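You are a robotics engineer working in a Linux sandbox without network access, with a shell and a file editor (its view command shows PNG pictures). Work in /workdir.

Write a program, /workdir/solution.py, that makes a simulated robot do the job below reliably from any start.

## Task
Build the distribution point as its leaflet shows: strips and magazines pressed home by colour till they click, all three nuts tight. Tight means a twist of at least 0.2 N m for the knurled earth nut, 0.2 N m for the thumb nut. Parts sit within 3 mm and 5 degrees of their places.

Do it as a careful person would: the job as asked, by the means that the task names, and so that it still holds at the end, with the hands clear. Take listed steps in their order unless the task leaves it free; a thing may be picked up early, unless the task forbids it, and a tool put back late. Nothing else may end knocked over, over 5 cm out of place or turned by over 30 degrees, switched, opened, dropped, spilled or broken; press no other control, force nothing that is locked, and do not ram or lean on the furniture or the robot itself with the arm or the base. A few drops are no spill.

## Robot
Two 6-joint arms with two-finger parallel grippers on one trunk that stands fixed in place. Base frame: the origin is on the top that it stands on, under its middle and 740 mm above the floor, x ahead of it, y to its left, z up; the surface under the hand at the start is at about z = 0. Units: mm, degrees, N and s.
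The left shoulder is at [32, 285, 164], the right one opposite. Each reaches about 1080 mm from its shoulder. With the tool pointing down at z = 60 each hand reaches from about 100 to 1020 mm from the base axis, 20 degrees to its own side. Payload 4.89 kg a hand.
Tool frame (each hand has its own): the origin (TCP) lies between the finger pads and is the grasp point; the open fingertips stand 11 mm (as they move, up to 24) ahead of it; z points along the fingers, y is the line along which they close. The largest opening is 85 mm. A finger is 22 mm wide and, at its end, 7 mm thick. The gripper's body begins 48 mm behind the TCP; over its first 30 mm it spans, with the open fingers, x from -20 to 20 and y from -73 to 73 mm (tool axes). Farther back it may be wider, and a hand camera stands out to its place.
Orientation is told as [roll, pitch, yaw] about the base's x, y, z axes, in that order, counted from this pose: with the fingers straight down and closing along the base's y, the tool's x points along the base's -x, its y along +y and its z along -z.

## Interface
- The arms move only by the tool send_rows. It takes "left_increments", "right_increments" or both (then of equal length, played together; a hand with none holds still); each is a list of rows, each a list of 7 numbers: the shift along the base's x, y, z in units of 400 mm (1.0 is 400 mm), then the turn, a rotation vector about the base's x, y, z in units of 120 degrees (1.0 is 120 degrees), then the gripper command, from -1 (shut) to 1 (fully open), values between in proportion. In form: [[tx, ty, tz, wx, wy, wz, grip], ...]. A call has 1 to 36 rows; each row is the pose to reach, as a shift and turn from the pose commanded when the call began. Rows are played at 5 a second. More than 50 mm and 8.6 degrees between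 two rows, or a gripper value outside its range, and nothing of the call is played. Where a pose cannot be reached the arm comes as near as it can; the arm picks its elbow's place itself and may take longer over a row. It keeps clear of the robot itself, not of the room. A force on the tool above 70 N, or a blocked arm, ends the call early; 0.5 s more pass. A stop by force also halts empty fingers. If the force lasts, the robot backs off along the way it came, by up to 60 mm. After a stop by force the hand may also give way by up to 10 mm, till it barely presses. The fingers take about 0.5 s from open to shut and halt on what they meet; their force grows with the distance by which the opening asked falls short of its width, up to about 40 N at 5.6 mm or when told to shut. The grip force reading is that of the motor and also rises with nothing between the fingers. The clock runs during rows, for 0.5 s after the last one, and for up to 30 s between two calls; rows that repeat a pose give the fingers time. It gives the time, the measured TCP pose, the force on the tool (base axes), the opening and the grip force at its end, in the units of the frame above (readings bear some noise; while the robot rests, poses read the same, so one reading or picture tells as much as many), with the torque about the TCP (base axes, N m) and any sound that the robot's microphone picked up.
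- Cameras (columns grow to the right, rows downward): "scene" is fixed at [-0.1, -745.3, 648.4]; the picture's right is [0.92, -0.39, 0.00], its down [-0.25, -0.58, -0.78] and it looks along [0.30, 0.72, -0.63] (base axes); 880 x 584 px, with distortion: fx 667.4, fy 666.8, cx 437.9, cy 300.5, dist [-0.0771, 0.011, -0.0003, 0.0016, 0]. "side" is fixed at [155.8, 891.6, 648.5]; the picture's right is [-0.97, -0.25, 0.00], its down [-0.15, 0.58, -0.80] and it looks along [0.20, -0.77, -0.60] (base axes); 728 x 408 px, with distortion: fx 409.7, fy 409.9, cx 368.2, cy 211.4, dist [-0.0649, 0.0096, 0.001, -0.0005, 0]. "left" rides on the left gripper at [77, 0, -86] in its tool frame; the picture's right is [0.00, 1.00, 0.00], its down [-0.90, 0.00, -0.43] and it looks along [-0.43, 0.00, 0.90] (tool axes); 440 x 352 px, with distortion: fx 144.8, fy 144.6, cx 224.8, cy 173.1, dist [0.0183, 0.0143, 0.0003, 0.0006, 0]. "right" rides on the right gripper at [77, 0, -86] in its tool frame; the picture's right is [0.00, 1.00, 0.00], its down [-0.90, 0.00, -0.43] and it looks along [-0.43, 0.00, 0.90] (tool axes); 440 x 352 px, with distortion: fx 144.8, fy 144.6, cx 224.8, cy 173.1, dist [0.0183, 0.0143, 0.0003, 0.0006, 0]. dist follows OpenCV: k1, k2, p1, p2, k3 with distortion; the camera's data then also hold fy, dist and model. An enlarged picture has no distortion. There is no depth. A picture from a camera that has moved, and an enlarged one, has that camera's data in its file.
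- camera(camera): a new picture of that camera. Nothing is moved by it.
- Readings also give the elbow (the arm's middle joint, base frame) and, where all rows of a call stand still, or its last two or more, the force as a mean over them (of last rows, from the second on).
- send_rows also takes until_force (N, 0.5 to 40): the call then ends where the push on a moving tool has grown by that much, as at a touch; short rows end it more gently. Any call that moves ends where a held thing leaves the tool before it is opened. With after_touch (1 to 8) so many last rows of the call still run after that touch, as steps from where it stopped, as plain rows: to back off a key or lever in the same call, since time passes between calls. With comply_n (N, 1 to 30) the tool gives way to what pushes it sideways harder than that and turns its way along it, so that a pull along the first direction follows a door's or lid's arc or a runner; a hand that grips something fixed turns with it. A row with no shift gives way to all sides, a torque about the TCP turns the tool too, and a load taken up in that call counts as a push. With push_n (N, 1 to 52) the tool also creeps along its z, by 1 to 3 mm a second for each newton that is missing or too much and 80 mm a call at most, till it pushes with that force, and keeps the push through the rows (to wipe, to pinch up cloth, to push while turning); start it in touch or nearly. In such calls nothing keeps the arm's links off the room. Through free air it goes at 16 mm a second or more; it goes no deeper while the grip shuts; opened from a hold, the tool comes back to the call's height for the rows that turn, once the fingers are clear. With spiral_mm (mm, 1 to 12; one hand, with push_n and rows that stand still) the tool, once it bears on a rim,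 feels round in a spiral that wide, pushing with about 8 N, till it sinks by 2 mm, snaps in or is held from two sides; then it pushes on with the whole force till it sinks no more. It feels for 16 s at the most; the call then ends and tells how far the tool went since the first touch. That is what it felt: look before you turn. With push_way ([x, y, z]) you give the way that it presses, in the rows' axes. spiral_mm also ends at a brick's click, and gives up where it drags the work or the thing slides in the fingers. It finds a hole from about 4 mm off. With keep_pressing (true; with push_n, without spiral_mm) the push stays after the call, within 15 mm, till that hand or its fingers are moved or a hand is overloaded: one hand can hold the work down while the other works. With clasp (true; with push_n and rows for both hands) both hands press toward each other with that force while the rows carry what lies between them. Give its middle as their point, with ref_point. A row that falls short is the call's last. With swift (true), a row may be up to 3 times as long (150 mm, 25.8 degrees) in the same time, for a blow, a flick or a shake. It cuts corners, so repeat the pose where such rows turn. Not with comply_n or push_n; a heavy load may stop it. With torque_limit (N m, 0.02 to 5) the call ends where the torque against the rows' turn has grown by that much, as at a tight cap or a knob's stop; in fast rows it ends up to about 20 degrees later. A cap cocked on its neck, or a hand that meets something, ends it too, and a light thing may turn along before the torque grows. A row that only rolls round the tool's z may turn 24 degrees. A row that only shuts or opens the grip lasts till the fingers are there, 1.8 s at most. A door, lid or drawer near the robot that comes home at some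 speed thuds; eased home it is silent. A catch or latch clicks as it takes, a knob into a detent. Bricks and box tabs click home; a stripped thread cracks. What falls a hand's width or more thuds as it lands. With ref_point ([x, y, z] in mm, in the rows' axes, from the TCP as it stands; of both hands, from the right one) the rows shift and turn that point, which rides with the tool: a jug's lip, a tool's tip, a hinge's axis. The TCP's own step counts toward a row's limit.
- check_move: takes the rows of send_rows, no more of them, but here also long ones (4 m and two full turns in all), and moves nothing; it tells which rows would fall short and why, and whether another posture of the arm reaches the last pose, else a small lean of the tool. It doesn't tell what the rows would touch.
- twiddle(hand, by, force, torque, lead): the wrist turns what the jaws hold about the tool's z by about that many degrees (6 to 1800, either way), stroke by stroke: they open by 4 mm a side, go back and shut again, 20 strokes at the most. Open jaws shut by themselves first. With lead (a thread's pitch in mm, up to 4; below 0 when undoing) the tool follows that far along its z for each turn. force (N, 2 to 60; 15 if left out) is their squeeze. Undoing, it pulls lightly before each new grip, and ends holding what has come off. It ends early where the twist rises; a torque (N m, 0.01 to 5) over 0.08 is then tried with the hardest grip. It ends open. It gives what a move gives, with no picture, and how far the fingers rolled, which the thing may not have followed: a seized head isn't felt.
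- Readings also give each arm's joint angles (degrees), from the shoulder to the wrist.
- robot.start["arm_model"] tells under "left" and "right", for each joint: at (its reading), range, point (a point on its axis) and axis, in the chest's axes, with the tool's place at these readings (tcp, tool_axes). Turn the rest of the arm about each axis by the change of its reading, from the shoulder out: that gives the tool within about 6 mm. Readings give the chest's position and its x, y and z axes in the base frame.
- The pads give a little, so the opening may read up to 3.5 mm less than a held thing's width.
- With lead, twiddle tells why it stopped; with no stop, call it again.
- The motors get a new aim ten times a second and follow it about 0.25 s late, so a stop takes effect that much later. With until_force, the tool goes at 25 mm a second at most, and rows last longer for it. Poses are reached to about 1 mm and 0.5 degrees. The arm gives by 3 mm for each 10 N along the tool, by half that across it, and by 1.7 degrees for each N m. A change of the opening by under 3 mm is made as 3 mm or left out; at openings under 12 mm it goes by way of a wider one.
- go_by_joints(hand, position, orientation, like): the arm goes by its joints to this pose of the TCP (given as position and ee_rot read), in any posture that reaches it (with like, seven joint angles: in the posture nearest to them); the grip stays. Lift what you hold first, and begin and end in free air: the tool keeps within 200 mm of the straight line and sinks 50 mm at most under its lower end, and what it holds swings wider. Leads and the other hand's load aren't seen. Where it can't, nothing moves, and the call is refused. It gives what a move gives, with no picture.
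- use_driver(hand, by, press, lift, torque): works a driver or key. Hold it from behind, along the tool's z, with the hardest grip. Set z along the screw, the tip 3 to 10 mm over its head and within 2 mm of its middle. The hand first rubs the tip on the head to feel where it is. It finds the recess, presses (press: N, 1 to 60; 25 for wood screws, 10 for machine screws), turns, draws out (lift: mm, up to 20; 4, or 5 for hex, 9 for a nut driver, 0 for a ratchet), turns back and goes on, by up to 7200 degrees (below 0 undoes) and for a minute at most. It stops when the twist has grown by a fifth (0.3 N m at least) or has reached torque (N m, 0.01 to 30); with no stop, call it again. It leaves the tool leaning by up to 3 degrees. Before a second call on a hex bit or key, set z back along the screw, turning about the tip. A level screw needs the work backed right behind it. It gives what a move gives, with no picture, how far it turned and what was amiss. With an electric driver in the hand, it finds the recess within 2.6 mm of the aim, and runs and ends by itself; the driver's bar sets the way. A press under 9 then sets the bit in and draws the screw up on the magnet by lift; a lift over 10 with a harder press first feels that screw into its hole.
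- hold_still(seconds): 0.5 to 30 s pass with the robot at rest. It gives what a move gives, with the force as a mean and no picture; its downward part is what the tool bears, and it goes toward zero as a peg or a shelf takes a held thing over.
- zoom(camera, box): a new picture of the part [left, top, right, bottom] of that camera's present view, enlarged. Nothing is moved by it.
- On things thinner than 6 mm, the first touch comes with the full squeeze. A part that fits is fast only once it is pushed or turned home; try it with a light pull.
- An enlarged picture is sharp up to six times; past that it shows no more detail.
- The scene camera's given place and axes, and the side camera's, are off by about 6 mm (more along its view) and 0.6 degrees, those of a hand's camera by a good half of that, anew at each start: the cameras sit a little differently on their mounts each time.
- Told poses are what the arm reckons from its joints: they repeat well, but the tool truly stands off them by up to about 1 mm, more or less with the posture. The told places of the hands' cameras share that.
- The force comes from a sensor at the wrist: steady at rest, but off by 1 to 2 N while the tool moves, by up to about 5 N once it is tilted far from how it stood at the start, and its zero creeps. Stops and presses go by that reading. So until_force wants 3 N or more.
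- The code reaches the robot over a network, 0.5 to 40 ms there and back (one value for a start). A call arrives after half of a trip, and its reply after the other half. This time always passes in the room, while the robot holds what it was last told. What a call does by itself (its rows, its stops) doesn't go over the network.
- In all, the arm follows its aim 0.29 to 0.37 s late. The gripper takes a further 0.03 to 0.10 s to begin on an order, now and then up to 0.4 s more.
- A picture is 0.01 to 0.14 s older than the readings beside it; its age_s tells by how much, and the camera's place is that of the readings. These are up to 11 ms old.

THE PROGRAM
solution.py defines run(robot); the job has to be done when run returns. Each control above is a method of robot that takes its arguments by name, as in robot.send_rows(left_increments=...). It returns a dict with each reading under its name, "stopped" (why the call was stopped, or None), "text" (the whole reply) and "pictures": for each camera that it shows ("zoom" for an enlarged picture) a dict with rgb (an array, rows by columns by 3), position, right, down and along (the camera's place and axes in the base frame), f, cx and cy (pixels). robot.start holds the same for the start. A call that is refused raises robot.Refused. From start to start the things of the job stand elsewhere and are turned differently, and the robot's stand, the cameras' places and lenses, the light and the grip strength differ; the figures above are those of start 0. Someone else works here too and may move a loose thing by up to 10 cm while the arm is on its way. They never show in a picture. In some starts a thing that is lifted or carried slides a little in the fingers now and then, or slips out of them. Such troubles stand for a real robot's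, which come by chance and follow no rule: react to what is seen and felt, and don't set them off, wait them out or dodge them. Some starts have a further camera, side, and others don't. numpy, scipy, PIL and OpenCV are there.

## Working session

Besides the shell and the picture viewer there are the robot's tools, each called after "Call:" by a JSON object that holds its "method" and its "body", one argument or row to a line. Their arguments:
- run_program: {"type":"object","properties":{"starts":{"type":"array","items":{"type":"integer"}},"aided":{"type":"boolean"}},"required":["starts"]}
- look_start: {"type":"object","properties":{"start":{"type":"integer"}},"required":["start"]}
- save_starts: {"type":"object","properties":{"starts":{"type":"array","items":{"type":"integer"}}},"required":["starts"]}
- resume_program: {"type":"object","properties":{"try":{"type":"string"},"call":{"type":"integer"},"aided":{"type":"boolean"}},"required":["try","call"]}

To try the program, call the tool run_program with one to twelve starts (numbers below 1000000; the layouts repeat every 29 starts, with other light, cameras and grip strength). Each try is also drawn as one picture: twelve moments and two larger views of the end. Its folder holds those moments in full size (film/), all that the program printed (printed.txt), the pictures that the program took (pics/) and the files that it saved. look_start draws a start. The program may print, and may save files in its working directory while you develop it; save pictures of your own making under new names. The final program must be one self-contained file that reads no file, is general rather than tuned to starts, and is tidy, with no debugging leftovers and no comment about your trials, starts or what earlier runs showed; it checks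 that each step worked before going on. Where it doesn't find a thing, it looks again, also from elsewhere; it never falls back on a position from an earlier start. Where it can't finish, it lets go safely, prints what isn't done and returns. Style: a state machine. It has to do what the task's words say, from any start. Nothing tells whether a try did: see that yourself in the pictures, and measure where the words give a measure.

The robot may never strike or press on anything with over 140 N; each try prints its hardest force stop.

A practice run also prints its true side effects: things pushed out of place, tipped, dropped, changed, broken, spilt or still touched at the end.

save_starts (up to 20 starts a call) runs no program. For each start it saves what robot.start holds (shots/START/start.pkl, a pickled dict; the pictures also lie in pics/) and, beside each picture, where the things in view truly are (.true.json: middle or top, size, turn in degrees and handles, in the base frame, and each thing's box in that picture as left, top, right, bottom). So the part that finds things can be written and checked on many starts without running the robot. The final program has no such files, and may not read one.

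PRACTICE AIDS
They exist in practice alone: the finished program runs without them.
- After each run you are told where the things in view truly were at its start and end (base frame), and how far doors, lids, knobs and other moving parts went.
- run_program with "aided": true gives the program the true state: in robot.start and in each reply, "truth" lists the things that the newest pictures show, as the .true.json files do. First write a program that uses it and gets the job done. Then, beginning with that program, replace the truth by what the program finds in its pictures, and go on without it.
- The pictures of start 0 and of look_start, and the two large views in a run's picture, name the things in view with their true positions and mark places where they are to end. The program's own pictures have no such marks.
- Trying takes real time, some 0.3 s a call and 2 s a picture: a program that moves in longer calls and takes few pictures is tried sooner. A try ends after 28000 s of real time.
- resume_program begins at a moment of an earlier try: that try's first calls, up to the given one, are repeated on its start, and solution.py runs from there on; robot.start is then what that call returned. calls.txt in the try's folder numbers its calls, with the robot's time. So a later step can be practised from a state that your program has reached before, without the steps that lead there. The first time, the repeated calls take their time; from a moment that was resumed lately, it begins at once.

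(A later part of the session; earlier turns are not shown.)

Call:
{"method": "run_program", "body": {
  "starts": [36,37,38,39,40,41,42,43]
}}

```text
start 36: the program did not end by itself; ended at 13495 s after 1115 calls; force stops 0; side effects: none; picture: runs/029_start36/film.png
truly, at the start (base frame, mm): distribution case middle [330.0, 65.0, 49.0], turned -90.0 degrees; cable grommet middle [473.0, 125.0, 10.0], turned -116.0 degrees; cable grommet middle [152.0, 2.0, 10.0], turned 70.0 degrees; earth bar middle [126.0, -261.0, 6.0], turned -167.0 degrees; case cover middle [274.0, 382.0, 38.0], turned -174.0 degrees; terminal strip middle [444.0, -113.0, 10.0], turned 164.0 degrees; arrester magazine middle [245.0, -333.0, 14.0], turned 14.0 degrees; terminal strip middle [165.0, -158.0, 10.0], turned 90.0 degrees; arrester magazine middle [407.0, -274.0, 14.0], turned 31.0 degrees; terminal strip middle [275.0, -180.0, 10.0], turned 141.0 degrees; arrester magazine middle [285.0, -445.0, 11.0], turned -70.0 degrees; knurled earth nut middle [477.0, -49.0, 8.0], turned 87.0 degrees; thumb nut middle [477.0, 187.0, 8.0], turned -153.0 degrees; thumb nut middle [481.0, 62.0, 8.0], turned 76.0 degrees; distribution point leaflet middle [631.0, 73.0, 133.0], turned -89.0 degrees
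truly, at the end (base frame, mm): distribution case middle [336.0, 43.0, 49.0], turned -29.0 degrees; cable grommet middle [348.0, -68.0, 22.0], turned -29.0 degrees; cable grommet middle [235.0, -6.0, 22.0], turned 151.0 degrees; earth bar middle [307.0, -9.0, 28.0], turned -29.0 degrees; case cover middle [337.0, 43.0, 70.0], turned 151.0 degrees; terminal strip middle [367.0, 99.0, 38.0], turned -29.0 degrees; arrester magazine middle [367.0, 99.0, 57.0], turned 151.0 degrees; terminal strip middle [349.0, 66.0, 38.0], turned 151.0 degrees; arrester magazine middle [349.0, 66.0, 57.0], turned 151.0 degrees; terminal strip middle [330.0, 33.0, 38.0], turned 151.0 degrees; arrester magazine middle [330.0, 33.0, 57.0], turned -29.0 degrees; knurled earth nut middle [307.0, -9.0, 42.0], turned 127.0 degrees; thumb nut middle [412.0, 1.0, 94.0], turned -59.0 degrees; thumb nut middle [260.0, 85.0, 94.0], turned 36.0 degrees; distribution point leaflet middle [631.0, 73.0, 133.0], turned -89.0 degrees
truly, parts that move: white kit box left lid wing turns from 90 (shut) to 0 (open) degrees: 0 at the start, 0 to 0 on the way, 0 at the end; white kit box lid flap turns from 90 (shut) to 0 (open) degrees: 0 at the start, 0 to 0 on the way, 0 at the end; white kit box right lid wing turns from 90 (shut) to 0 (open) degrees: 0 at the start, 0 to 0 on the way, 0 at the end
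[t=506 call=303 press] orange strip: it did not go home, and is 2.3 mm over its seat
[t=518 call=309 carry] orange strip: the case is not where it was
[t=775 call=483 grip] blue magazine: it slipped out of the fingers
[t=4954 call=786 tighten] second thumb nut: it did not get tight: it turns on and on
[t=4960 call=791 check] second thumb nut: it sits 2.5 mm and 0.1 degrees off its seat
[t=5719 call=851 tighten] second thumb nut: it did not get tight: it turns on and on
[t=5725 call=856 check] second thumb nut: it sits 0.6 mm and 0.0 degrees off its seat

start 37: the program ran to its end; ended at 1493 s after 721 calls; force stops 0; side effects: none; picture: runs/029_start37/film.png
truly, at the start (base frame, mm): distribution case middle [281.0, 104.0, 49.0], turned 59.0 degrees; cable grommet middle [528.0, -258.0, 10.0], turned -42.0 degrees; cable grommet middle [85.0, -42.0, 10.0], turned 122.0 degrees; earth bar middle [411.0, -272.0, 6.0], turned 143.0 degrees; case cover middle [295.0, 373.0, 38.0], turned -89.0 degrees; terminal strip middle [414.0, -146.0, 10.0], turned 2.0 degrees; arrester magazine middle [208.0, -323.0, 11.0], turned 0.0 degrees; terminal strip middle [243.0, -141.0, 16.0], turned -85.0 degrees; arrester magazine middle [285.0, -257.0, 14.0], turned 13.0 degrees; terminal strip middle [294.0, -151.0, 16.0], turned -81.0 degrees; arrester magazine middle [424.0, -413.0, 11.0], turned 13.0 degrees; knurled earth nut middle [463.0, -40.0, 8.0], turned -101.0 degrees; thumb nut middle [484.0, 146.0, 8.0], turned -47.0 degrees; thumb nut middle [485.0, 55.0, 8.0], turned 101.0 degrees; distribution point leaflet middle [626.0, 65.0, 133.0], turned -90.0 degrees
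truly, at the end (base frame, mm): distribution case middle [280.0, 104.0, 49.0], turned 58.0 degrees; cable grommet middle [325.0, 1.0, 22.0], turned 58.0 degrees; cable grommet middle [392.0, 111.0, 22.0], turned 58.0 degrees; earth bar middle [332.0, 73.0, 28.0], turned 59.0 degrees; case cover middle [281.0, 105.0, 70.0], turned -122.0 degrees; terminal strip middle [226.0, 138.0, 38.0], turned -122.0 degrees; arrester magazine middle [226.0, 138.0, 57.0], turned 58.0 degrees; terminal strip middle [258.0, 118.0, 38.0], turned -122.0 degrees; arrester magazine middle [258.0, 118.0, 57.0], turned 58.0 degrees; terminal strip middle [291.0, 98.0, 38.0], turned -122.0 degrees; arrester magazine middle [291.0, 98.0, 57.0], turned -122.0 degrees; knurled earth nut middle [331.0, 73.0, 42.0], turned -59.0 degrees; thumb nut middle [326.0, 178.0, 94.0], turned -72.0 degrees; thumb nut middle [235.0, 30.0, 94.0], turned 75.0 degrees; scrap tray middle [385.0, 585.0, 13.0], turned -93.0 degrees
truly, parts that move: white kit box lid flap turns from 90 (shut) to 0 (open) degrees: 0 at the start, 0 to 0 on the way, 0 at the end; white kit box right lid wing turns from 90 (shut) to 0 (open) degrees: 0 at the start, 0 to 0 on the way, 0 at the end
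[t=313 call=155 grip] first grommet: the first grommet is not where it was
[t=342 call=175 approach] first grommet: the first grommet is not where it was
[t=369 call=189 approach] first grommet: the first grommet is not where it was
[t=395 call=207 grip] first grommet: the first grommet is not where it was
[t=1081 call=638 grip] first thumb nut: the first thumb nut is not where it was
end t 1493.2 calls 721

start 38: the program ran to its end; ended at 1478 s after 747 calls; force stops 0; side effects: none; picture: runs/029_start38/film.png
truly, at the start (base frame, mm): distribution case middle [323.0, 86.0, 49.0], turned -91.0 degrees; cable grommet middle [479.0, -334.0, 10.0], turned -37.0 degrees; cable grommet middle [475.0, -42.0, 10.0], turned -6.0 degrees; earth bar middle [472.0, 20.0, 6.0], turned 46.0 degrees; case cover middle [358.0, 357.0, 38.0], turned 136.0 degrees; terminal strip middle [366.0, -121.0, 16.0], turned -79.0 degrees; arrester magazine middle [384.0, -326.0, 14.0], turned 0.0 degrees; terminal strip middle [217.0, -106.0, 10.0], turned 141.0 degrees; arrester magazine middle [274.0, -277.0, 14.0], turned 0.0 degrees; terminal strip middle [311.0, -138.0, 16.0], turned -97.0 degrees; arrester magazine middle [311.0, -433.0, 11.0], turned 84.0 degrees; knurled earth nut middle [470.0, -109.0, 8.0], turned -133.0 degrees; thumb nut middle [457.0, 169.0, 8.0], turned -116.0 degrees; thumb nut middle [477.0, 88.0, 8.0], turned 86.0 degrees; distribution point leaflet middle [619.0, 70.0, 133.0], turned -89.0 degrees
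truly, at the end (base frame, mm): distribution case middle [321.0, 86.0, 49.0], turned -92.0 degrees; cable grommet middle [231.0, 154.0, 22.0], turned 88.0 degrees; cable grommet middle [227.0, 25.0, 22.0], turned -92.0 degrees; earth bar middle [261.0, 89.0, 28.0], turned 88.0 degrees; case cover middle [321.0, 86.0, 70.0], turned 88.0 degrees; terminal strip middle [385.0, 84.0, 38.0], turned -92.0 degrees; arrester magazine middle [385.0, 84.0, 57.0], turned 88.0 degrees; terminal strip middle [347.0, 86.0, 38.0], turned 88.0 degrees; arrester magazine middle [347.0, 86.0, 57.0], turned 88.0 degrees; terminal strip middle [309.0, 87.0, 38.0], turned -92.0 degrees; arrester magazine middle [309.0, 87.0, 57.0], turned 88.0 degrees; knurled earth nut middle [261.0, 88.0, 42.0], turned -53.0 degrees; thumb nut middle [318.0, 0.0, 94.0], turned 10.0 degrees; thumb nut middle [425.0, 86.0, 13.0], turned 87.0 degrees; distribution point leaflet middle [619.0, 70.0, 133.0], turned -89.0 degrees
truly, parts that move: white kit box lid flap turns from 90 (shut) to 0 (open) degrees: 0 at the start, 0 to 0 on the way, 0 at the end; white kit box lid turns from 90 (shut) to 0 (open) degrees: 0 at the start, 0 to 0 on the way, 0 at the end
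[t=114 call=107 grip] earth nut: the earth nut is not where it was
[t=179 call=159 carry] earth nut: it slipped out of the fingers
[t=1057 call=582 carry] second thumb nut: it slipped out of the fingers
[t=1060 call=594 drag] second thumb nut: no way to grip or shift it was found
[t=1089 call=608 drag] second thumb nut: no way to grip or shift it was found
[t=1162 call=637 drag] second thumb nut: no way to grip or shift it was found
[t=1231 call=655 drag] second thumb nut: the second thumb nut is not where it was
[t=1276 call=685 drag] second thumb nut: no way to grip or shift it was found
[t=1322 call=700 drag] second thumb nut: no way to grip or shift it was found
[t=1368 call=715 drag] second thumb nut: no way to grip or shift it was found
[t=1402 call=730 drag] second thumb nut: no way to grip or shift it was found
[t=1440 call=745 drag] second thumb nut: no way to grip or shift it was found
not done: second thumb nut
end t 1477.6 calls 747

start 39: the program ran to its end; ended at 1109 s after 503 calls; force stops 0; side effects: none; picture: runs/029_start39/film.png
truly, at the start (base frame, mm): distribution case middle [216.0, 117.0, 49.0], turned 160.0 degrees; cable grommet middle [379.0, -51.0, 10.0], turned 155.0 degrees; cable grommet middle [432.0, -176.0, 10.0], turned 151.0 degrees; earth bar middle [412.0, -128.0, 6.0], turned -165.0 degrees; case cover middle [323.0, 402.0, 38.0], turned -127.0 degrees; terminal strip middle [329.0, -91.0, 16.0], turned -83.0 degrees; arrester magazine middle [279.0, -232.0, 14.0], turned 0.0 degrees; terminal strip middle [144.0, -118.0, 16.0], turned -112.0 degrees; arrester magazine middle [262.0, -187.0, 14.0], turned 4.0 degrees; terminal strip middle [275.0, -89.0, 16.0], turned -93.0 degrees; arrester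 magazine middle [244.0, -353.0, 11.0], turned -47.0 degrees; knurled earth nut middle [409.0, 68.0, 8.0], turned 14.0 degrees; thumb nut middle [444.0, 201.0, 8.0], turned 68.0 degrees; thumb nut middle [407.0, -5.0, 8.0], turned -170.0 degrees; distribution point leaflet middle [576.0, 115.0, 133.0], turned -90.0 degrees
truly, at the end (base frame, mm): distribution case middle [214.0, 120.0, 49.0], turned 160.0 degrees; cable grommet middle [185.0, 229.0, 22.0], turned 160.0 degrees; cable grommet middle [307.0, 183.0, 22.0], turned 160.0 degrees; earth bar middle [235.0, 176.0, 28.0], turned 160.0 degrees; case cover middle [215.0, 119.0, 70.0], turned 160.0 degrees; terminal strip middle [192.0, 60.0, 38.0], turned -20.0 degrees; arrester magazine middle [192.0, 60.0, 57.0], turned -20.0 degrees; terminal strip middle [205.0, 95.0, 38.0], turned -20.0 degrees; arrester magazine middle [205.0, 95.0, 57.0], turned -20.0 degrees; terminal strip middle [218.0, 131.0, 38.0], turned -20.0 degrees; arrester magazine middle [218.0, 131.0, 57.0], turned -20.0 degrees; knurled earth nut middle [235.0, 176.0, 42.0], turned 125.0 degrees; thumb nut middle [132.0, 150.0, 94.0], turned -2.0 degrees; thumb nut middle [296.0, 90.0, 94.0], turned -132.0 degrees; white kit box right lid wing middle [208.0, -670.0, 1.0], turned to 0.0 degrees (shut 90.0, open 0.0); white kit box right back ear middle [217.0, -791.0, 1.0], turned to 0.0 degrees (shut 90.0, open 0.0)
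truly, parts that move: white kit box lid flap turns from 90 (shut) to 0 (open) degrees: 0 at the start, 0 to 0 on the way, 0 at the end; white kit box right lid wing turns from 90 (shut) to 0 (open) degrees: 0 at the start, 0 to 0 on the way, 0 at the end; white kit box right back ear turns from 90 (shut) to 0 (open) degrees: 0 at the start, 0 to 0 on the way, 0 at the end
end t 1109.1 calls 503

start 40: the program ran to its end; ended at 1414 s after 704 calls; force stops 0; side effects: none; picture: runs/029_start40/film.png
truly, at the start (base frame, mm): distribution case middle [319.0, -135.0, 49.0], turned -88.0 degrees; cable grommet middle [485.0, -470.0, 10.0], turned -55.0 degrees; cable grommet middle [148.0, -293.0, 10.0], turned -156.0 degrees; earth bar middle [403.0, -493.0, 6.0], turned -2.0 degrees; case cover middle [350.0, 139.0, 38.0], turned -148.0 degrees; terminal strip middle [397.0, -345.0, 10.0], turned -35.0 degrees; arrester magazine middle [289.0, -480.0, 11.0], turned 152.0 degrees; terminal strip middle [171.0, -196.0, 10.0], turned 99.0 degrees; arrester magazine middle [237.0, -352.0, 11.0], turned 94.0 degrees; terminal strip middle [308.0, -342.0, 16.0], turned -89.0 degrees; arrester magazine middle [194.0, -574.0, 14.0], turned -12.0 degrees; knurled earth nut middle [492.0, -302.0, 8.0], turned -140.0 degrees; thumb nut middle [477.0, -60.0, 8.0], turned -53.0 degrees; thumb nut middle [448.0, -170.0, 8.0], turned 84.0 degrees; distribution point leaflet middle [629.0, -202.0, 133.0], turned -90.0 degrees
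truly, at the end (base frame, mm): distribution case middle [314.0, -136.0, 49.0], turned -88.0 degrees; cable grommet middle [220.0, -75.0, 22.0], turned 92.0 degrees; cable grommet middle [224.0, -205.0, 22.0], turned -88.0 degrees; earth bar middle [254.0, -138.0, 28.0], turned 92.0 degrees; case cover middle [313.0, -137.0, 70.0], turned -88.0 degrees; terminal strip middle [378.0, -134.0, 38.0], turned 92.0 degrees; arrester magazine middle [378.0, -134.0, 57.0], turned 92.0 degrees; terminal strip middle [340.0, -135.0, 38.0], turned -88.0 degrees; arrester magazine middle [340.0, -135.0, 57.0], turned -88.0 degrees; terminal strip middle [302.0, -137.0, 38.0], turned -88.0 degrees; arrester magazine middle [302.0, -137.0, 57.0], turned 92.0 degrees; knurled earth nut middle [254.0, -138.0, 42.0], turned -106.0 degrees; thumb nut middle [317.0, -223.0, 94.0], turned 16.0 degrees; thumb nut middle [311.0, -49.0, 94.0], turned -133.0 degrees; bell leaflet middle [625.0, 625.0, 133.0], turned -90.0 degrees; bell base middle [340.0, 625.0, 37.0], turned -90.0 degrees
truly, parts that move: white kit box lid flap turns from 90 (shut) to 0 (open) degrees: 0 at the start, 0 to 0 on the way, 0 at the end; white kit box right lid wing turns from 90 (shut) to 0 (open) degrees: 0 at the start, 0 to 0 on the way, 0 at the end
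[t=887 call=569 grip] first thumb nut: the first thumb nut is not where it was
[t=1129 call=630 grip] second thumb nut: the second thumb nut is not where it was
[t=1166 call=648 grip] second thumb nut: the open fingers met something
end t 1414.4 calls 704

start 41: the program ran to its end; ended at 1227 s after 615 calls; force stops 0; side effects: none; picture: runs/029_start41/film.png
truly, at the start (base frame, mm): distribution case middle [303.0, 59.0, 49.0], turned -92.0 degrees; cable grommet middle [464.0, -141.0, 10.0], turned -168.0 degrees; cable grommet middle [401.0, -159.0, 10.0], turned -7.0 degrees; earth bar middle [191.0, -300.0, 6.0], turned -145.0 degrees; case cover middle [363.0, 332.0, 38.0], turned 65.0 degrees; terminal strip middle [346.0, -148.0, 16.0], turned -89.0 degrees; arrester magazine middle [329.0, -329.0, 14.0], turned -42.0 degrees; terminal strip middle [212.0, -159.0, 10.0], turned 141.0 degrees; arrester magazine middle [334.0, -247.0, 11.0], turned -2.0 degrees; terminal strip middle [306.0, -136.0, 16.0], turned -88.0 degrees; arrester magazine middle [306.0, -456.0, 11.0], turned -179.0 degrees; knurled earth nut middle [489.0, -73.0, 8.0], turned 65.0 degrees; thumb nut middle [477.0, 147.0, 8.0], turned 135.0 degrees; thumb nut middle [445.0, -5.0, 8.0], turned -119.0 degrees; distribution point leaflet middle [637.0, 76.0, 133.0], turned -90.0 degrees
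truly, at the end (base frame, mm): distribution case middle [301.0, 61.0, 49.0], turned -93.0 degrees; cable grommet middle [212.0, 129.0, 22.0], turned -93.0 degrees; cable grommet middle [206.0, 0.0, 22.0], turned -93.0 degrees; earth bar middle [241.0, 64.0, 28.0], turned -93.0 degrees; case cover middle [301.0, 61.0, 70.0], turned 87.0 degrees; terminal strip middle [365.0, 58.0, 38.0], turned -93.0 degrees; arrester magazine middle [365.0, 58.0, 57.0], turned -93.0 degrees; terminal strip middle [327.0, 59.0, 38.0], turned 87.0 degrees; arrester magazine middle [327.0, 59.0, 57.0], turned 87.0 degrees; terminal strip middle [289.0, 61.0, 38.0], turned -93.0 degrees; arrester magazine middle [289.0, 61.0, 57.0], turned 87.0 degrees; knurled earth nut middle [241.0, 63.0, 42.0], turned 65.0 degrees; thumb nut middle [297.0, -26.0, 94.0], turned 79.0 degrees; thumb nut middle [305.0, 147.0, 94.0], turned -131.0 degrees; scrap tray middle [385.0, 585.0, 13.0], turned -93.0 degrees
truly, parts that move: white kit box left lid wing turns from 90 (shut) to 0 (open) degrees: 0 at the start, 0 to 0 on the way, 0 at the end; white kit box left back ear turns from 90 (shut) to 0 (open) degrees: 0 at the start, 0 to 0 on the way, 0 at the end; white kit box lid flap turns from 90 (shut) to 0 (open) degrees: 0 at the start, 0 to 0 on the way, 0 at the end; white kit box right lid wing turns from 90 (shut) to 0 (open) degrees: 0 at the start, 0 to 0 on the way, 0 at the end
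[t=111 call=99 check] earth bar: it sits 3.9 mm and 2.0 degrees off its seat
[t=175 call=142 grip] earth nut: the earth nut is not where it was
end t 1227.0 calls 615

start 42: the program ran to its end; ended at 876 s after 584 calls; force stops 0; side effects: bell scrap was pushed out of place; dp strip green is still touched; picture: runs/029_start42/film.png
truly, at the start (base frame, mm): distribution case middle [291.0, 163.0, 49.0], turned -81.0 degrees; cable grommet middle [116.0, 39.0, 10.0], turned -27.0 degrees; cable grommet middle [352.0, -187.0, 10.0], turned -39.0 degrees; earth bar middle [507.0, -197.0, 6.0], turned 96.0 degrees; case cover middle [349.0, 435.0, 38.0], turned 174.0 degrees; terminal strip middle [359.0, -52.0, 16.0], turned -78.0 degrees; arrester magazine middle [229.0, -259.0, 14.0], turned 8.0 degrees; terminal strip middle [59.0, -131.0, 10.0], turned 51.0 degrees; arrester magazine middle [224.0, -199.0, 11.0], turned 174.0 degrees; terminal strip middle [220.0, -98.0, 10.0], turned 125.0 degrees; arrester magazine middle [204.0, -353.0, 11.0], turned 131.0 degrees; knurled earth nut middle [416.0, -94.0, 8.0], turned -72.0 degrees; thumb nut middle [433.0, 221.0, 8.0], turned -128.0 degrees; thumb nut middle [422.0, -40.0, 8.0], turned 159.0 degrees; distribution point leaflet middle [585.0, 108.0, 133.0], turned -91.0 degrees
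truly, at the end (base frame, mm): distribution case middle [440.0, 307.0, 81.0], turned 42.0 degrees; cable grommet middle [549.0, 290.0, 43.0], turned 42.0 degrees; cable grommet middle [452.0, 204.0, 27.0], turned 40.0 degrees; earth bar middle [479.0, 269.0, 48.0], turned -139.0 degrees; case cover middle [335.0, 479.0, 38.0], turned -169.0 degrees; terminal strip middle [359.0, -52.0, 16.0], turned -78.0 degrees; arrester magazine middle [229.0, -259.0, 14.0], turned 8.0 degrees; arrester magazine middle [224.0, -199.0, 11.0], turned 174.0 degrees; terminal strip middle [414.0, 507.0, 435.0], turned 35.0 degrees; arrester magazine middle [204.0, -353.0, 11.0], turned 131.0 degrees; knurled earth nut middle [480.0, 266.0, 61.0], turned 161.0 degrees; thumb nut middle [454.0, 181.0, 8.0], turned -19.0 degrees; thumb nut middle [422.0, -40.0, 8.0], turned 159.0 degrees; white kit box right side middle [217.0, -911.0, 1.0], turned to 0.0 degrees (shut 90.0, open 0.0); white kit box right front ear middle [217.0, -1033.0, 1.0], turned to -0.0 degrees (shut 90.0, open 0.0); white kit box right back ear middle [217.0, -791.0, 1.0], turned to 0.0 degrees (shut 90.0, open 0.0)
truly, parts that move: white kit box lid flap turns from 90 (shut) to 0 (open) degrees: 0 at the start, 0 to 0 on the way, 0 at the end; white kit box right lid wing turns from 90 (shut) to 0 (open) degrees: 0 at the start, 0 to 0 on the way, 0 at the end; white kit box right back ear turns from 90 (shut) to 0 (open) degrees: 0 at the start, 0 to 0 on the way, 0 at the end; white kit box back wall turns from 90 (shut) to 0 (open) degrees: -0 at the start, -0 to -0 on the way, -0 at the end; white kit box left back ear turns from 90 (shut) to 0 (open) degrees: 0 at the start, 0 to 0 on the way, 0 at the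 end; white kit box right side turns from 90 (shut) to 0 (open) degrees: 0 at the start, 0 to 0 on the way, 0 at the end; white kit box right front ear turns from 90 (shut) to 0 (open) degrees: -0 at the start, -0 to -0 on the way, -0 at the end
[t=136 call=134 carry] earth nut: the right arm would come too near the robot
[t=417 call=244 hand_over] green strip: the hand did not get to it
[t=438 call=258 hand_over] green strip: the hand did not get to it
[t=458 call=272 hand_over] green strip: the hand did not get to it
[t=483 call=287 hand_over] green strip: the hand did not get to it
[t=513 call=303 hand_over] green strip: the hand did not get to it
[t=576 call=348 press] green strip: it did not go home, and is 2.7 mm over its seat
[t=588 call=354 carry] green strip: the case is not where it was
the case was not found
not done: green strip, orange strip, blue strip, green magazine, orange magazine, blue magazine, cover, first thumb nut, second thumb nut
Traceback (most recent call last):
  File "solution.py", line 2271, in develop
    try: job.run()
         ~~~~~~~^^
  File "solution.py", line 1756, in run
    state = state() if self.states < PATIENCE else self.give_up()
            ~~~~~^^
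  File "solution.py", line 2259, in g
    r=f()
  File "solution.py", line 2139, in give_up
    step()
    ~~~~^^
  File "solution.py", line 2259, in g
    r=f()
  File "solution.py", line 1958, in put_down
    tool = self.room.best_spot(arm, self.setbacks["all"]) @ inv(arm.hold)
           ~~~~~~~~~~~~~~~~~~~^^^^^^^^^^^^^^^^^^^^^^^^^^^
  File "solution.py", line 1433, in best_spot
    way = self.best_pick(arm.part, at, arm, collections.Counter(), least)
  File "solution.py", line 1326, in best_pick
    seats[way[:2]] = self.seat_options(arm, part, hold)
                     ~~~~~~~~~~~~~~~~~^^^^^^^^^^^^^^^^^
  File "solution.py", line 1290, in seat_options
    tool = self.case.pose @ part.seat @ turn(Z, yaw) @ inv(hold)
           ~~~~~~~~~~~~~~~^~~~~~~~~~~
ValueError: matmul: Input operand 0 does not have enough dimensions (has 0, gufunc core with signature (n?,k),(k,m?)->(n?,m?) requires 1)
end t 875.6 calls 584

start 43: the program ran to its end; ended at 1195 s after 583 calls; force stops 0; side effects: none; picture: runs/029_start43/film.png
truly, at the start (base frame, mm): distribution case middle [296.0, -79.0, 49.0], turned -5.0 degrees; cable grommet middle [326.0, -363.0, 10.0], turned 29.0 degrees; cable grommet middle [280.0, -597.0, 10.0], turned -84.0 degrees; earth bar middle [532.0, -543.0, 6.0], turned 20.0 degrees; case cover middle [188.0, 177.0, 38.0], turned -90.0 degrees; terminal strip middle [386.0, -341.0, 16.0], turned -87.0 degrees; arrester magazine middle [311.0, -518.0, 14.0], turned -23.0 degrees; terminal strip middle [90.0, -175.0, 10.0], turned -98.0 degrees; arrester magazine middle [262.0, -433.0, 14.0], turned 1.0 degrees; terminal strip middle [259.0, -267.0, 16.0], turned -97.0 degrees; arrester magazine middle [407.0,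 -638.0, 11.0], turned 174.0 degrees; knurled earth nut middle [453.0, -195.0, 8.0], turned -65.0 degrees; thumb nut middle [458.0, -72.0, 8.0], turned 12.0 degrees; thumb nut middle [389.0, -236.0, 8.0], turned 89.0 degrees; distribution point leaflet middle [628.0, -133.0, 133.0], turned -91.0 degrees; white kit box right lid wing middle [259.0, -920.0, 1.0], turned to 0.0 degrees (shut 90.0, open 0.0)
truly, at the end (base frame, mm): distribution case middle [293.0, -81.0, 49.0], turned -5.0 degrees; cable grommet middle [220.0, -168.0, 22.0], turned -6.0 degrees; cable grommet middle [350.0, -179.0, 22.0], turned -5.0 degrees; earth bar middle [288.0, -141.0, 28.0], turned -5.0 degrees; case cover middle [293.0, -82.0, 70.0], turned 175.0 degrees; terminal strip middle [298.0, -18.0, 38.0], turned -5.0 degrees; arrester magazine middle [298.0, -18.0, 57.0], turned -5.0 degrees; terminal strip middle [295.0, -56.0, 38.0], turned -5.0 degrees; arrester magazine middle [295.0, -56.0, 57.0], turned -5.0 degrees; terminal strip middle [292.0, -93.0, 38.0], turned -5.0 degrees; arrester magazine middle [292.0, -93.0, 57.0], turned 175.0 degrees; knurled earth nut middle [288.0, -141.0, 42.0], turned -36.0 degrees; thumb nut middle [206.0, -74.0, 94.0], turned 92.0 degrees; thumb nut middle [380.0, -89.0, 94.0], turned 75.0 degrees; coil cover middle [299.0, 625.0, 38.0], turned -90.0 degrees
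truly, parts that move: white kit box right lid wing turns from 90 (shut) to 0 (open) degrees: 0 at the start, 0 to 0 on the way, 0 at the end; white kit box lid flap turns from 90 (shut) to 0 (open) degrees: 0 at the start, 0 to 0 on the way, 0 at the end
[t=312 call=149 grip] first grommet: the first grommet is not where it was
end t 1195.0 calls 583
```

```bash
cd /workdir/dev; ls ../runs/029_start36; python3 sl.py 029_start42 340 356 all | cut -c1-250; python3 sl.py 029_start42 236 245 all | cut -c1-300; sed -n '298,310p;735,790p' ../runs/029_start36/calls.txt | tr '\n' ';'
```

```text
calls.txt
film
film.png
fits.pkl
log.txt
ov
pics
printed.txt
solution.py
see 340_114 hold green strip* q=0.70 like=0.00/0.0 d=[0 0 0 0 0 -0] at=[279.2 158.8 41.9] yaw=-81.3 up=[0 0 1] px=2.1 cpu=0.0
see 341_115 seat case q=0.70 like=0.00/0.0 d=[-0.1 0 -2.7 -0.1 -0.1 -0] at=[290.6 161.3 -2.7] yaw=-81.4 up=[0 0 1] px=1.7 cpu=0.1
#342 L {left: 2r [-0.4,0.8,0.4,-0.4,0,-0,-1]} -> t569.1; p[276.9,168.2,71.7]; r[0,-0.3,-81.4]; F[-0.1,0.2,0.5]; M[-0.06,0,-0.01]; w19.9; ff38.0;
see 343_116 hold green strip* q=0.68 like=0.00/0.0 d=[0 0 0 0 0.0 0] at=[278.8 159.5 42.5] yaw=-81.4 up=[0 0 1] px=2.1 cpu=0.0
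see 344_117 seat case q=0.71 like=0.00/0.0 d=[-0.1 -0.1 -3.0 -0.1 -0.1 0.1] at=[290.4 161.4 -3.1] yaw=-81.3 up=[0 0 1] px=1.6 cpu=0.1
#345 L {left: 2r [-0.1,0.1,-0.5,0.1,0.2,0,-1]} -> t570.8; p[276.9,168.2,71.7]; r[0,-0.3,-81.4]; F[-0.4,0.3,0.5]; M[-0.06,-0.05,-0.01]; w19.9; ff37.3;
STATE press green strip left t=571 call=345 way=(100,47) HOLD=[-6.9 -0.1 26.1 0 -180.0 0.1]
#346 L {left: 12r [0,0,-32.8,0,0,0,-1],until_force: 6.0} -> t573.0; p[277.3,168.4,52.7]; r[0,-0.3,-81.3]; F[-0.9,0.6,0.7]; M[-0.14,0,0.05]; w19.9; ff37.9;  STOP 8 (left hand): FORCE;
sink 6.0 -> height 7.67 side [-0.4 1.8]
#347 L {left: 7r [0,0,-15.9,0,0,0,-1],until_force: 12.0} -> t574.4; p[277.3,168.2,49]; r[-0.2,-0.4,-81.4]; F[-0.2,0.2,2.6]; M[-0.07,0,-0.01]; w19.9; ff37.9;  STOP 4 (left hand): FORCE;
sink 12.0 -> height 3.97 side [-0.4 1.6]
#348 L {left: 8r [0,0,-19.2,0,0,0,-1],until_force: 32} -> t576.1; p[277.1,168,47.7]; r[-0.3,-0.3,-81.5]; F[0.2,-0.7,1.8]; M[0.09,0.05,0.02]; w19.9; ff37.6;  heard: snap; STOP 6 (left hand): FORCE;
sink 32 -> height 2.67 side [-0.6 1.4] SNAP
TROUBLE in press: it did not go home,and is 2.7 mm over its seat
STATE recover green strip left t=576 call=348 way=(100,47) HOLD=[-6.9 -0.1 26.1 0 -180.0 0.1]
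#349 R hold_still {seconds: 0.5} -> t577.1; p[407.1,-498.9,441.5]; r[-0.1,0.1,-35]; mF[-0.39,0.09,0.05]; M[-0.02,-0.07,0]; w49.9; ff0.1;
#350 L {left: 15r [0,0,40,0,0,0,-1],until_force: 12.0} -> t580.8; p[276.7,168.9,83]; r[-0.5,-0.2,-81.5]; F[0.4,0.9,-10]; M[-0.08,0.16,-0.01]; w19.9; ff37.5;
STATE carry green strip left t=581 call=350 way=(100,47) HOLD=[-6.9 -0.1 26.1 0 -180.0 0.1]
#351 L check_move {left: 27r [2.9,-16,60.1,0.7,0.6,180.2,-1]} -> every row is in reach
#352 L {left: 25r [2.7,-15.1,56.6,0.7,0.5,169.8,-1]} -> t586.6; p[279.3,153.7,139.3]; r[0,0.5,88]; F[-0.1,0.7,-10.3]; M[-0.23,-0.12,-0.02]; w19.9; ff38.0;
#353 L {left: 3r [0.1,-0.9,3.5,0,-0,10.4,-1]} -> t587.9; p[279.5,152.8,142.8]; r[-0.1,0.4,98.5]; F[0.3,0.7,-10.4]; M[-0.21,-0.07,-0.02]; w19.9; ff38.1;
see 354_118 lying case q=0.42 like=0.55/0.7 d=[0.9 9.2 -0.3 0 -0.1 -1.7] at=[299.7 162.0 -0.3] yaw=-83.0 up=[0 0 1] px=0.9 cpu=0.8
TROUBLE in carry: the case is not where it was
STATE recover green strip left t=588 call=354 way=(100,47) HOLD=[-6.9 -0.1 26.1 0 -180.0 0.1]
#355 R hold_still {seconds: 0.5} -> t589.8; p[407.2,-498.9,441.5]; r[-0.1,0.1,-35]; mF[-0.34,0.08,0.08]; M[0,-0.03,0]; w49.9; ff0.1;
STATE find green strip left t=590 call=355 way=(100,47) HOLD=[-6.9 -0.1 26.1 0 -180.0 0.1]
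#356 L check_move {left: 13r [127.8,346.7,299.1,0.4,-0.1,-63.4,-1]} -> every row is in reach
#236 R check_move {right: 13r [92.3,66.8,175.3,41.1,-22.6,51.9,-1]} -> every row is in reach
#237 R {right: 14r [92.3,66.8,175.3,41.1,-22.6,51.9,-1]} -> t404.7; p[291.2,0.2,272]; r[-44.8,0.6,179.9]; F[-0.8,0.8,-1.8]; M[0.03,-0.01,-0.1]; w31.9; ff37.9;
see 238_89 hold green strip* q=0.85 like=0.00/0.0 d=[-0.1 -0.1 0 0 0.2 -0] at=[330.3 0.3 250.1] yaw=179.9 up=[0 0.7 0.7] px=2.0 cpu=0.1
#239 L check_move {left: 27r [326.3,-703.4,-123.2,-27,-47,-112.9,1]} -> every row is in reach
#240 L {left: 28r [326.3,-703.4,-123.2,-27,-47,-112.9,-0.1]} -> t411.4; p[337,69.8,318.4]; r[-44.8,-0.3,0]; F[0.6,2.1,-0.9]; M[-0.35,0.1,-0.12]; w39.6; ff0.0;
see 241_90 offered green strip q=0.84 like=0.80/0.7 d=[-1.3 -1.3 -4.9 -2.1 -0.2 -0.4] at=[331.5 -1.8 245.3] yaw=179.4 up=[0 0.7 0.7] px=2.1 cpu=0.2
#242 L {left: 4r [0.3,-22.1,-20.1,1.7,-0,-0.5,-0.1]} -> t413.2; p[337.7,47.7,298.4]; r[-43.5,-0.3,-0.7]; F[0.3,1.9,-1.2]; M[-0.37,0.08,-0.06]; w39.6; ff0.0;
see 243_91 offered green strip q=0.82 like=0.75/0.7 d=[-1.2 -1.3 -3.3 -0.5 0 -0.5] at=[331.5 -1.0 246.8] yaw=179.5 up=[0 0.7 0.7] px=2.1 cpu=0.2
#244 L {left: 15r [-0.5,-27.6,-29.7,0,0,0,-0.1],until_force: 6.0} -> t417.1; p[337.4,19.7,268.6]; r[-43.5,-0.3,-0.7]; F[0.6,1.9,-0.2]; M[-0.27,0.12,-0.1]; w39.6; ff0.0;
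TROUBLE in hand_over: the hand did not get to it
STATE recover green strip right t=417 call=244 way=(100,47) hold=[0.6 -0.2 -0.4 0 -0.3 0.4]
#245 R hold_still {seconds: 0.5} -> t418.1; p[291.1,0.3,271.6]; r[-45.2,0.4,179.8]; mF[-0.35,0.26,-1.83]; M[0.06,0.05,-0.03]; w31.9; ff38.6;
298 500.6 s send_rows;299 500.6 s zoom;300 501.1 s zoom;301 502.4 s send_rows;302 504.7 s send_rows;303 506.5 s send_rows;304 507.6 s hold_still;305 511.2 s send_rows;306 511.4 s check_move;307 516.9 s send_rows;308 518.1 s send_rows;309 518.1 s zoom;310 520.1 s hold_still;735 3751.9 s twiddle;736 3757.6 s send_rows;737 3758.8 s send_rows;738 3823.3 s twiddle;739 3828.9 s send_rows;740 3830.2 s send_rows;741 3894.2 s twiddle;742 3899.6 s send_rows;743 3901.1 s send_rows;744 3964.1 s twiddle;745 3969.8 s send_rows;746 3971.0 s send_rows;747 4034.7 s twiddle;748 4040.2 s send_rows;749 4041.4 s send_rows;750 4105.7 s twiddle;751 4111.1 s send_rows;752 4112.6 s send_rows;753 4176.5 s twiddle;754 4182.2 s send_rows;755 4183.4 s send_rows;756 4247.4 s twiddle;757 4253.1 s send_rows;758 4254.3 s send_rows;759 4318.3 s twiddle;760 4323.7 s send_rows;761 4325.2 s send_rows;762 4389.2 s twiddle;763 4394.7 s send_rows;764 4396.1 s send_rows;765 4460.4 s twiddle;766 4465.8 s send_rows;767 4467.3 s send_rows;768 4530.9 s twiddle;769 4536.6 s send_rows;770 4537.9 s send_rows;771 4601.3 s twiddle;772 4607.0 s send_rows;773 4608.2 s send_rows;774 4672.2 s twiddle;775 4677.7 s send_rows;776 4679.2 s send_rows;777 4742.5 s twiddle;778 4748.2 s send_rows;779 4749.4 s send_rows;780 4812.9 s twiddle;781 4818.6 s send_rows;782 4819.8 s send_rows;783 4883.8 s twiddle;784 4889.4 s send_rows;785 4890.7 s send_rows;786 4954.3 s twiddle;787 4955.3 s hold_still;788 4958.6 s send_rows;789 4960.0 s send_rows;790 4960.0 s zoom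;
```

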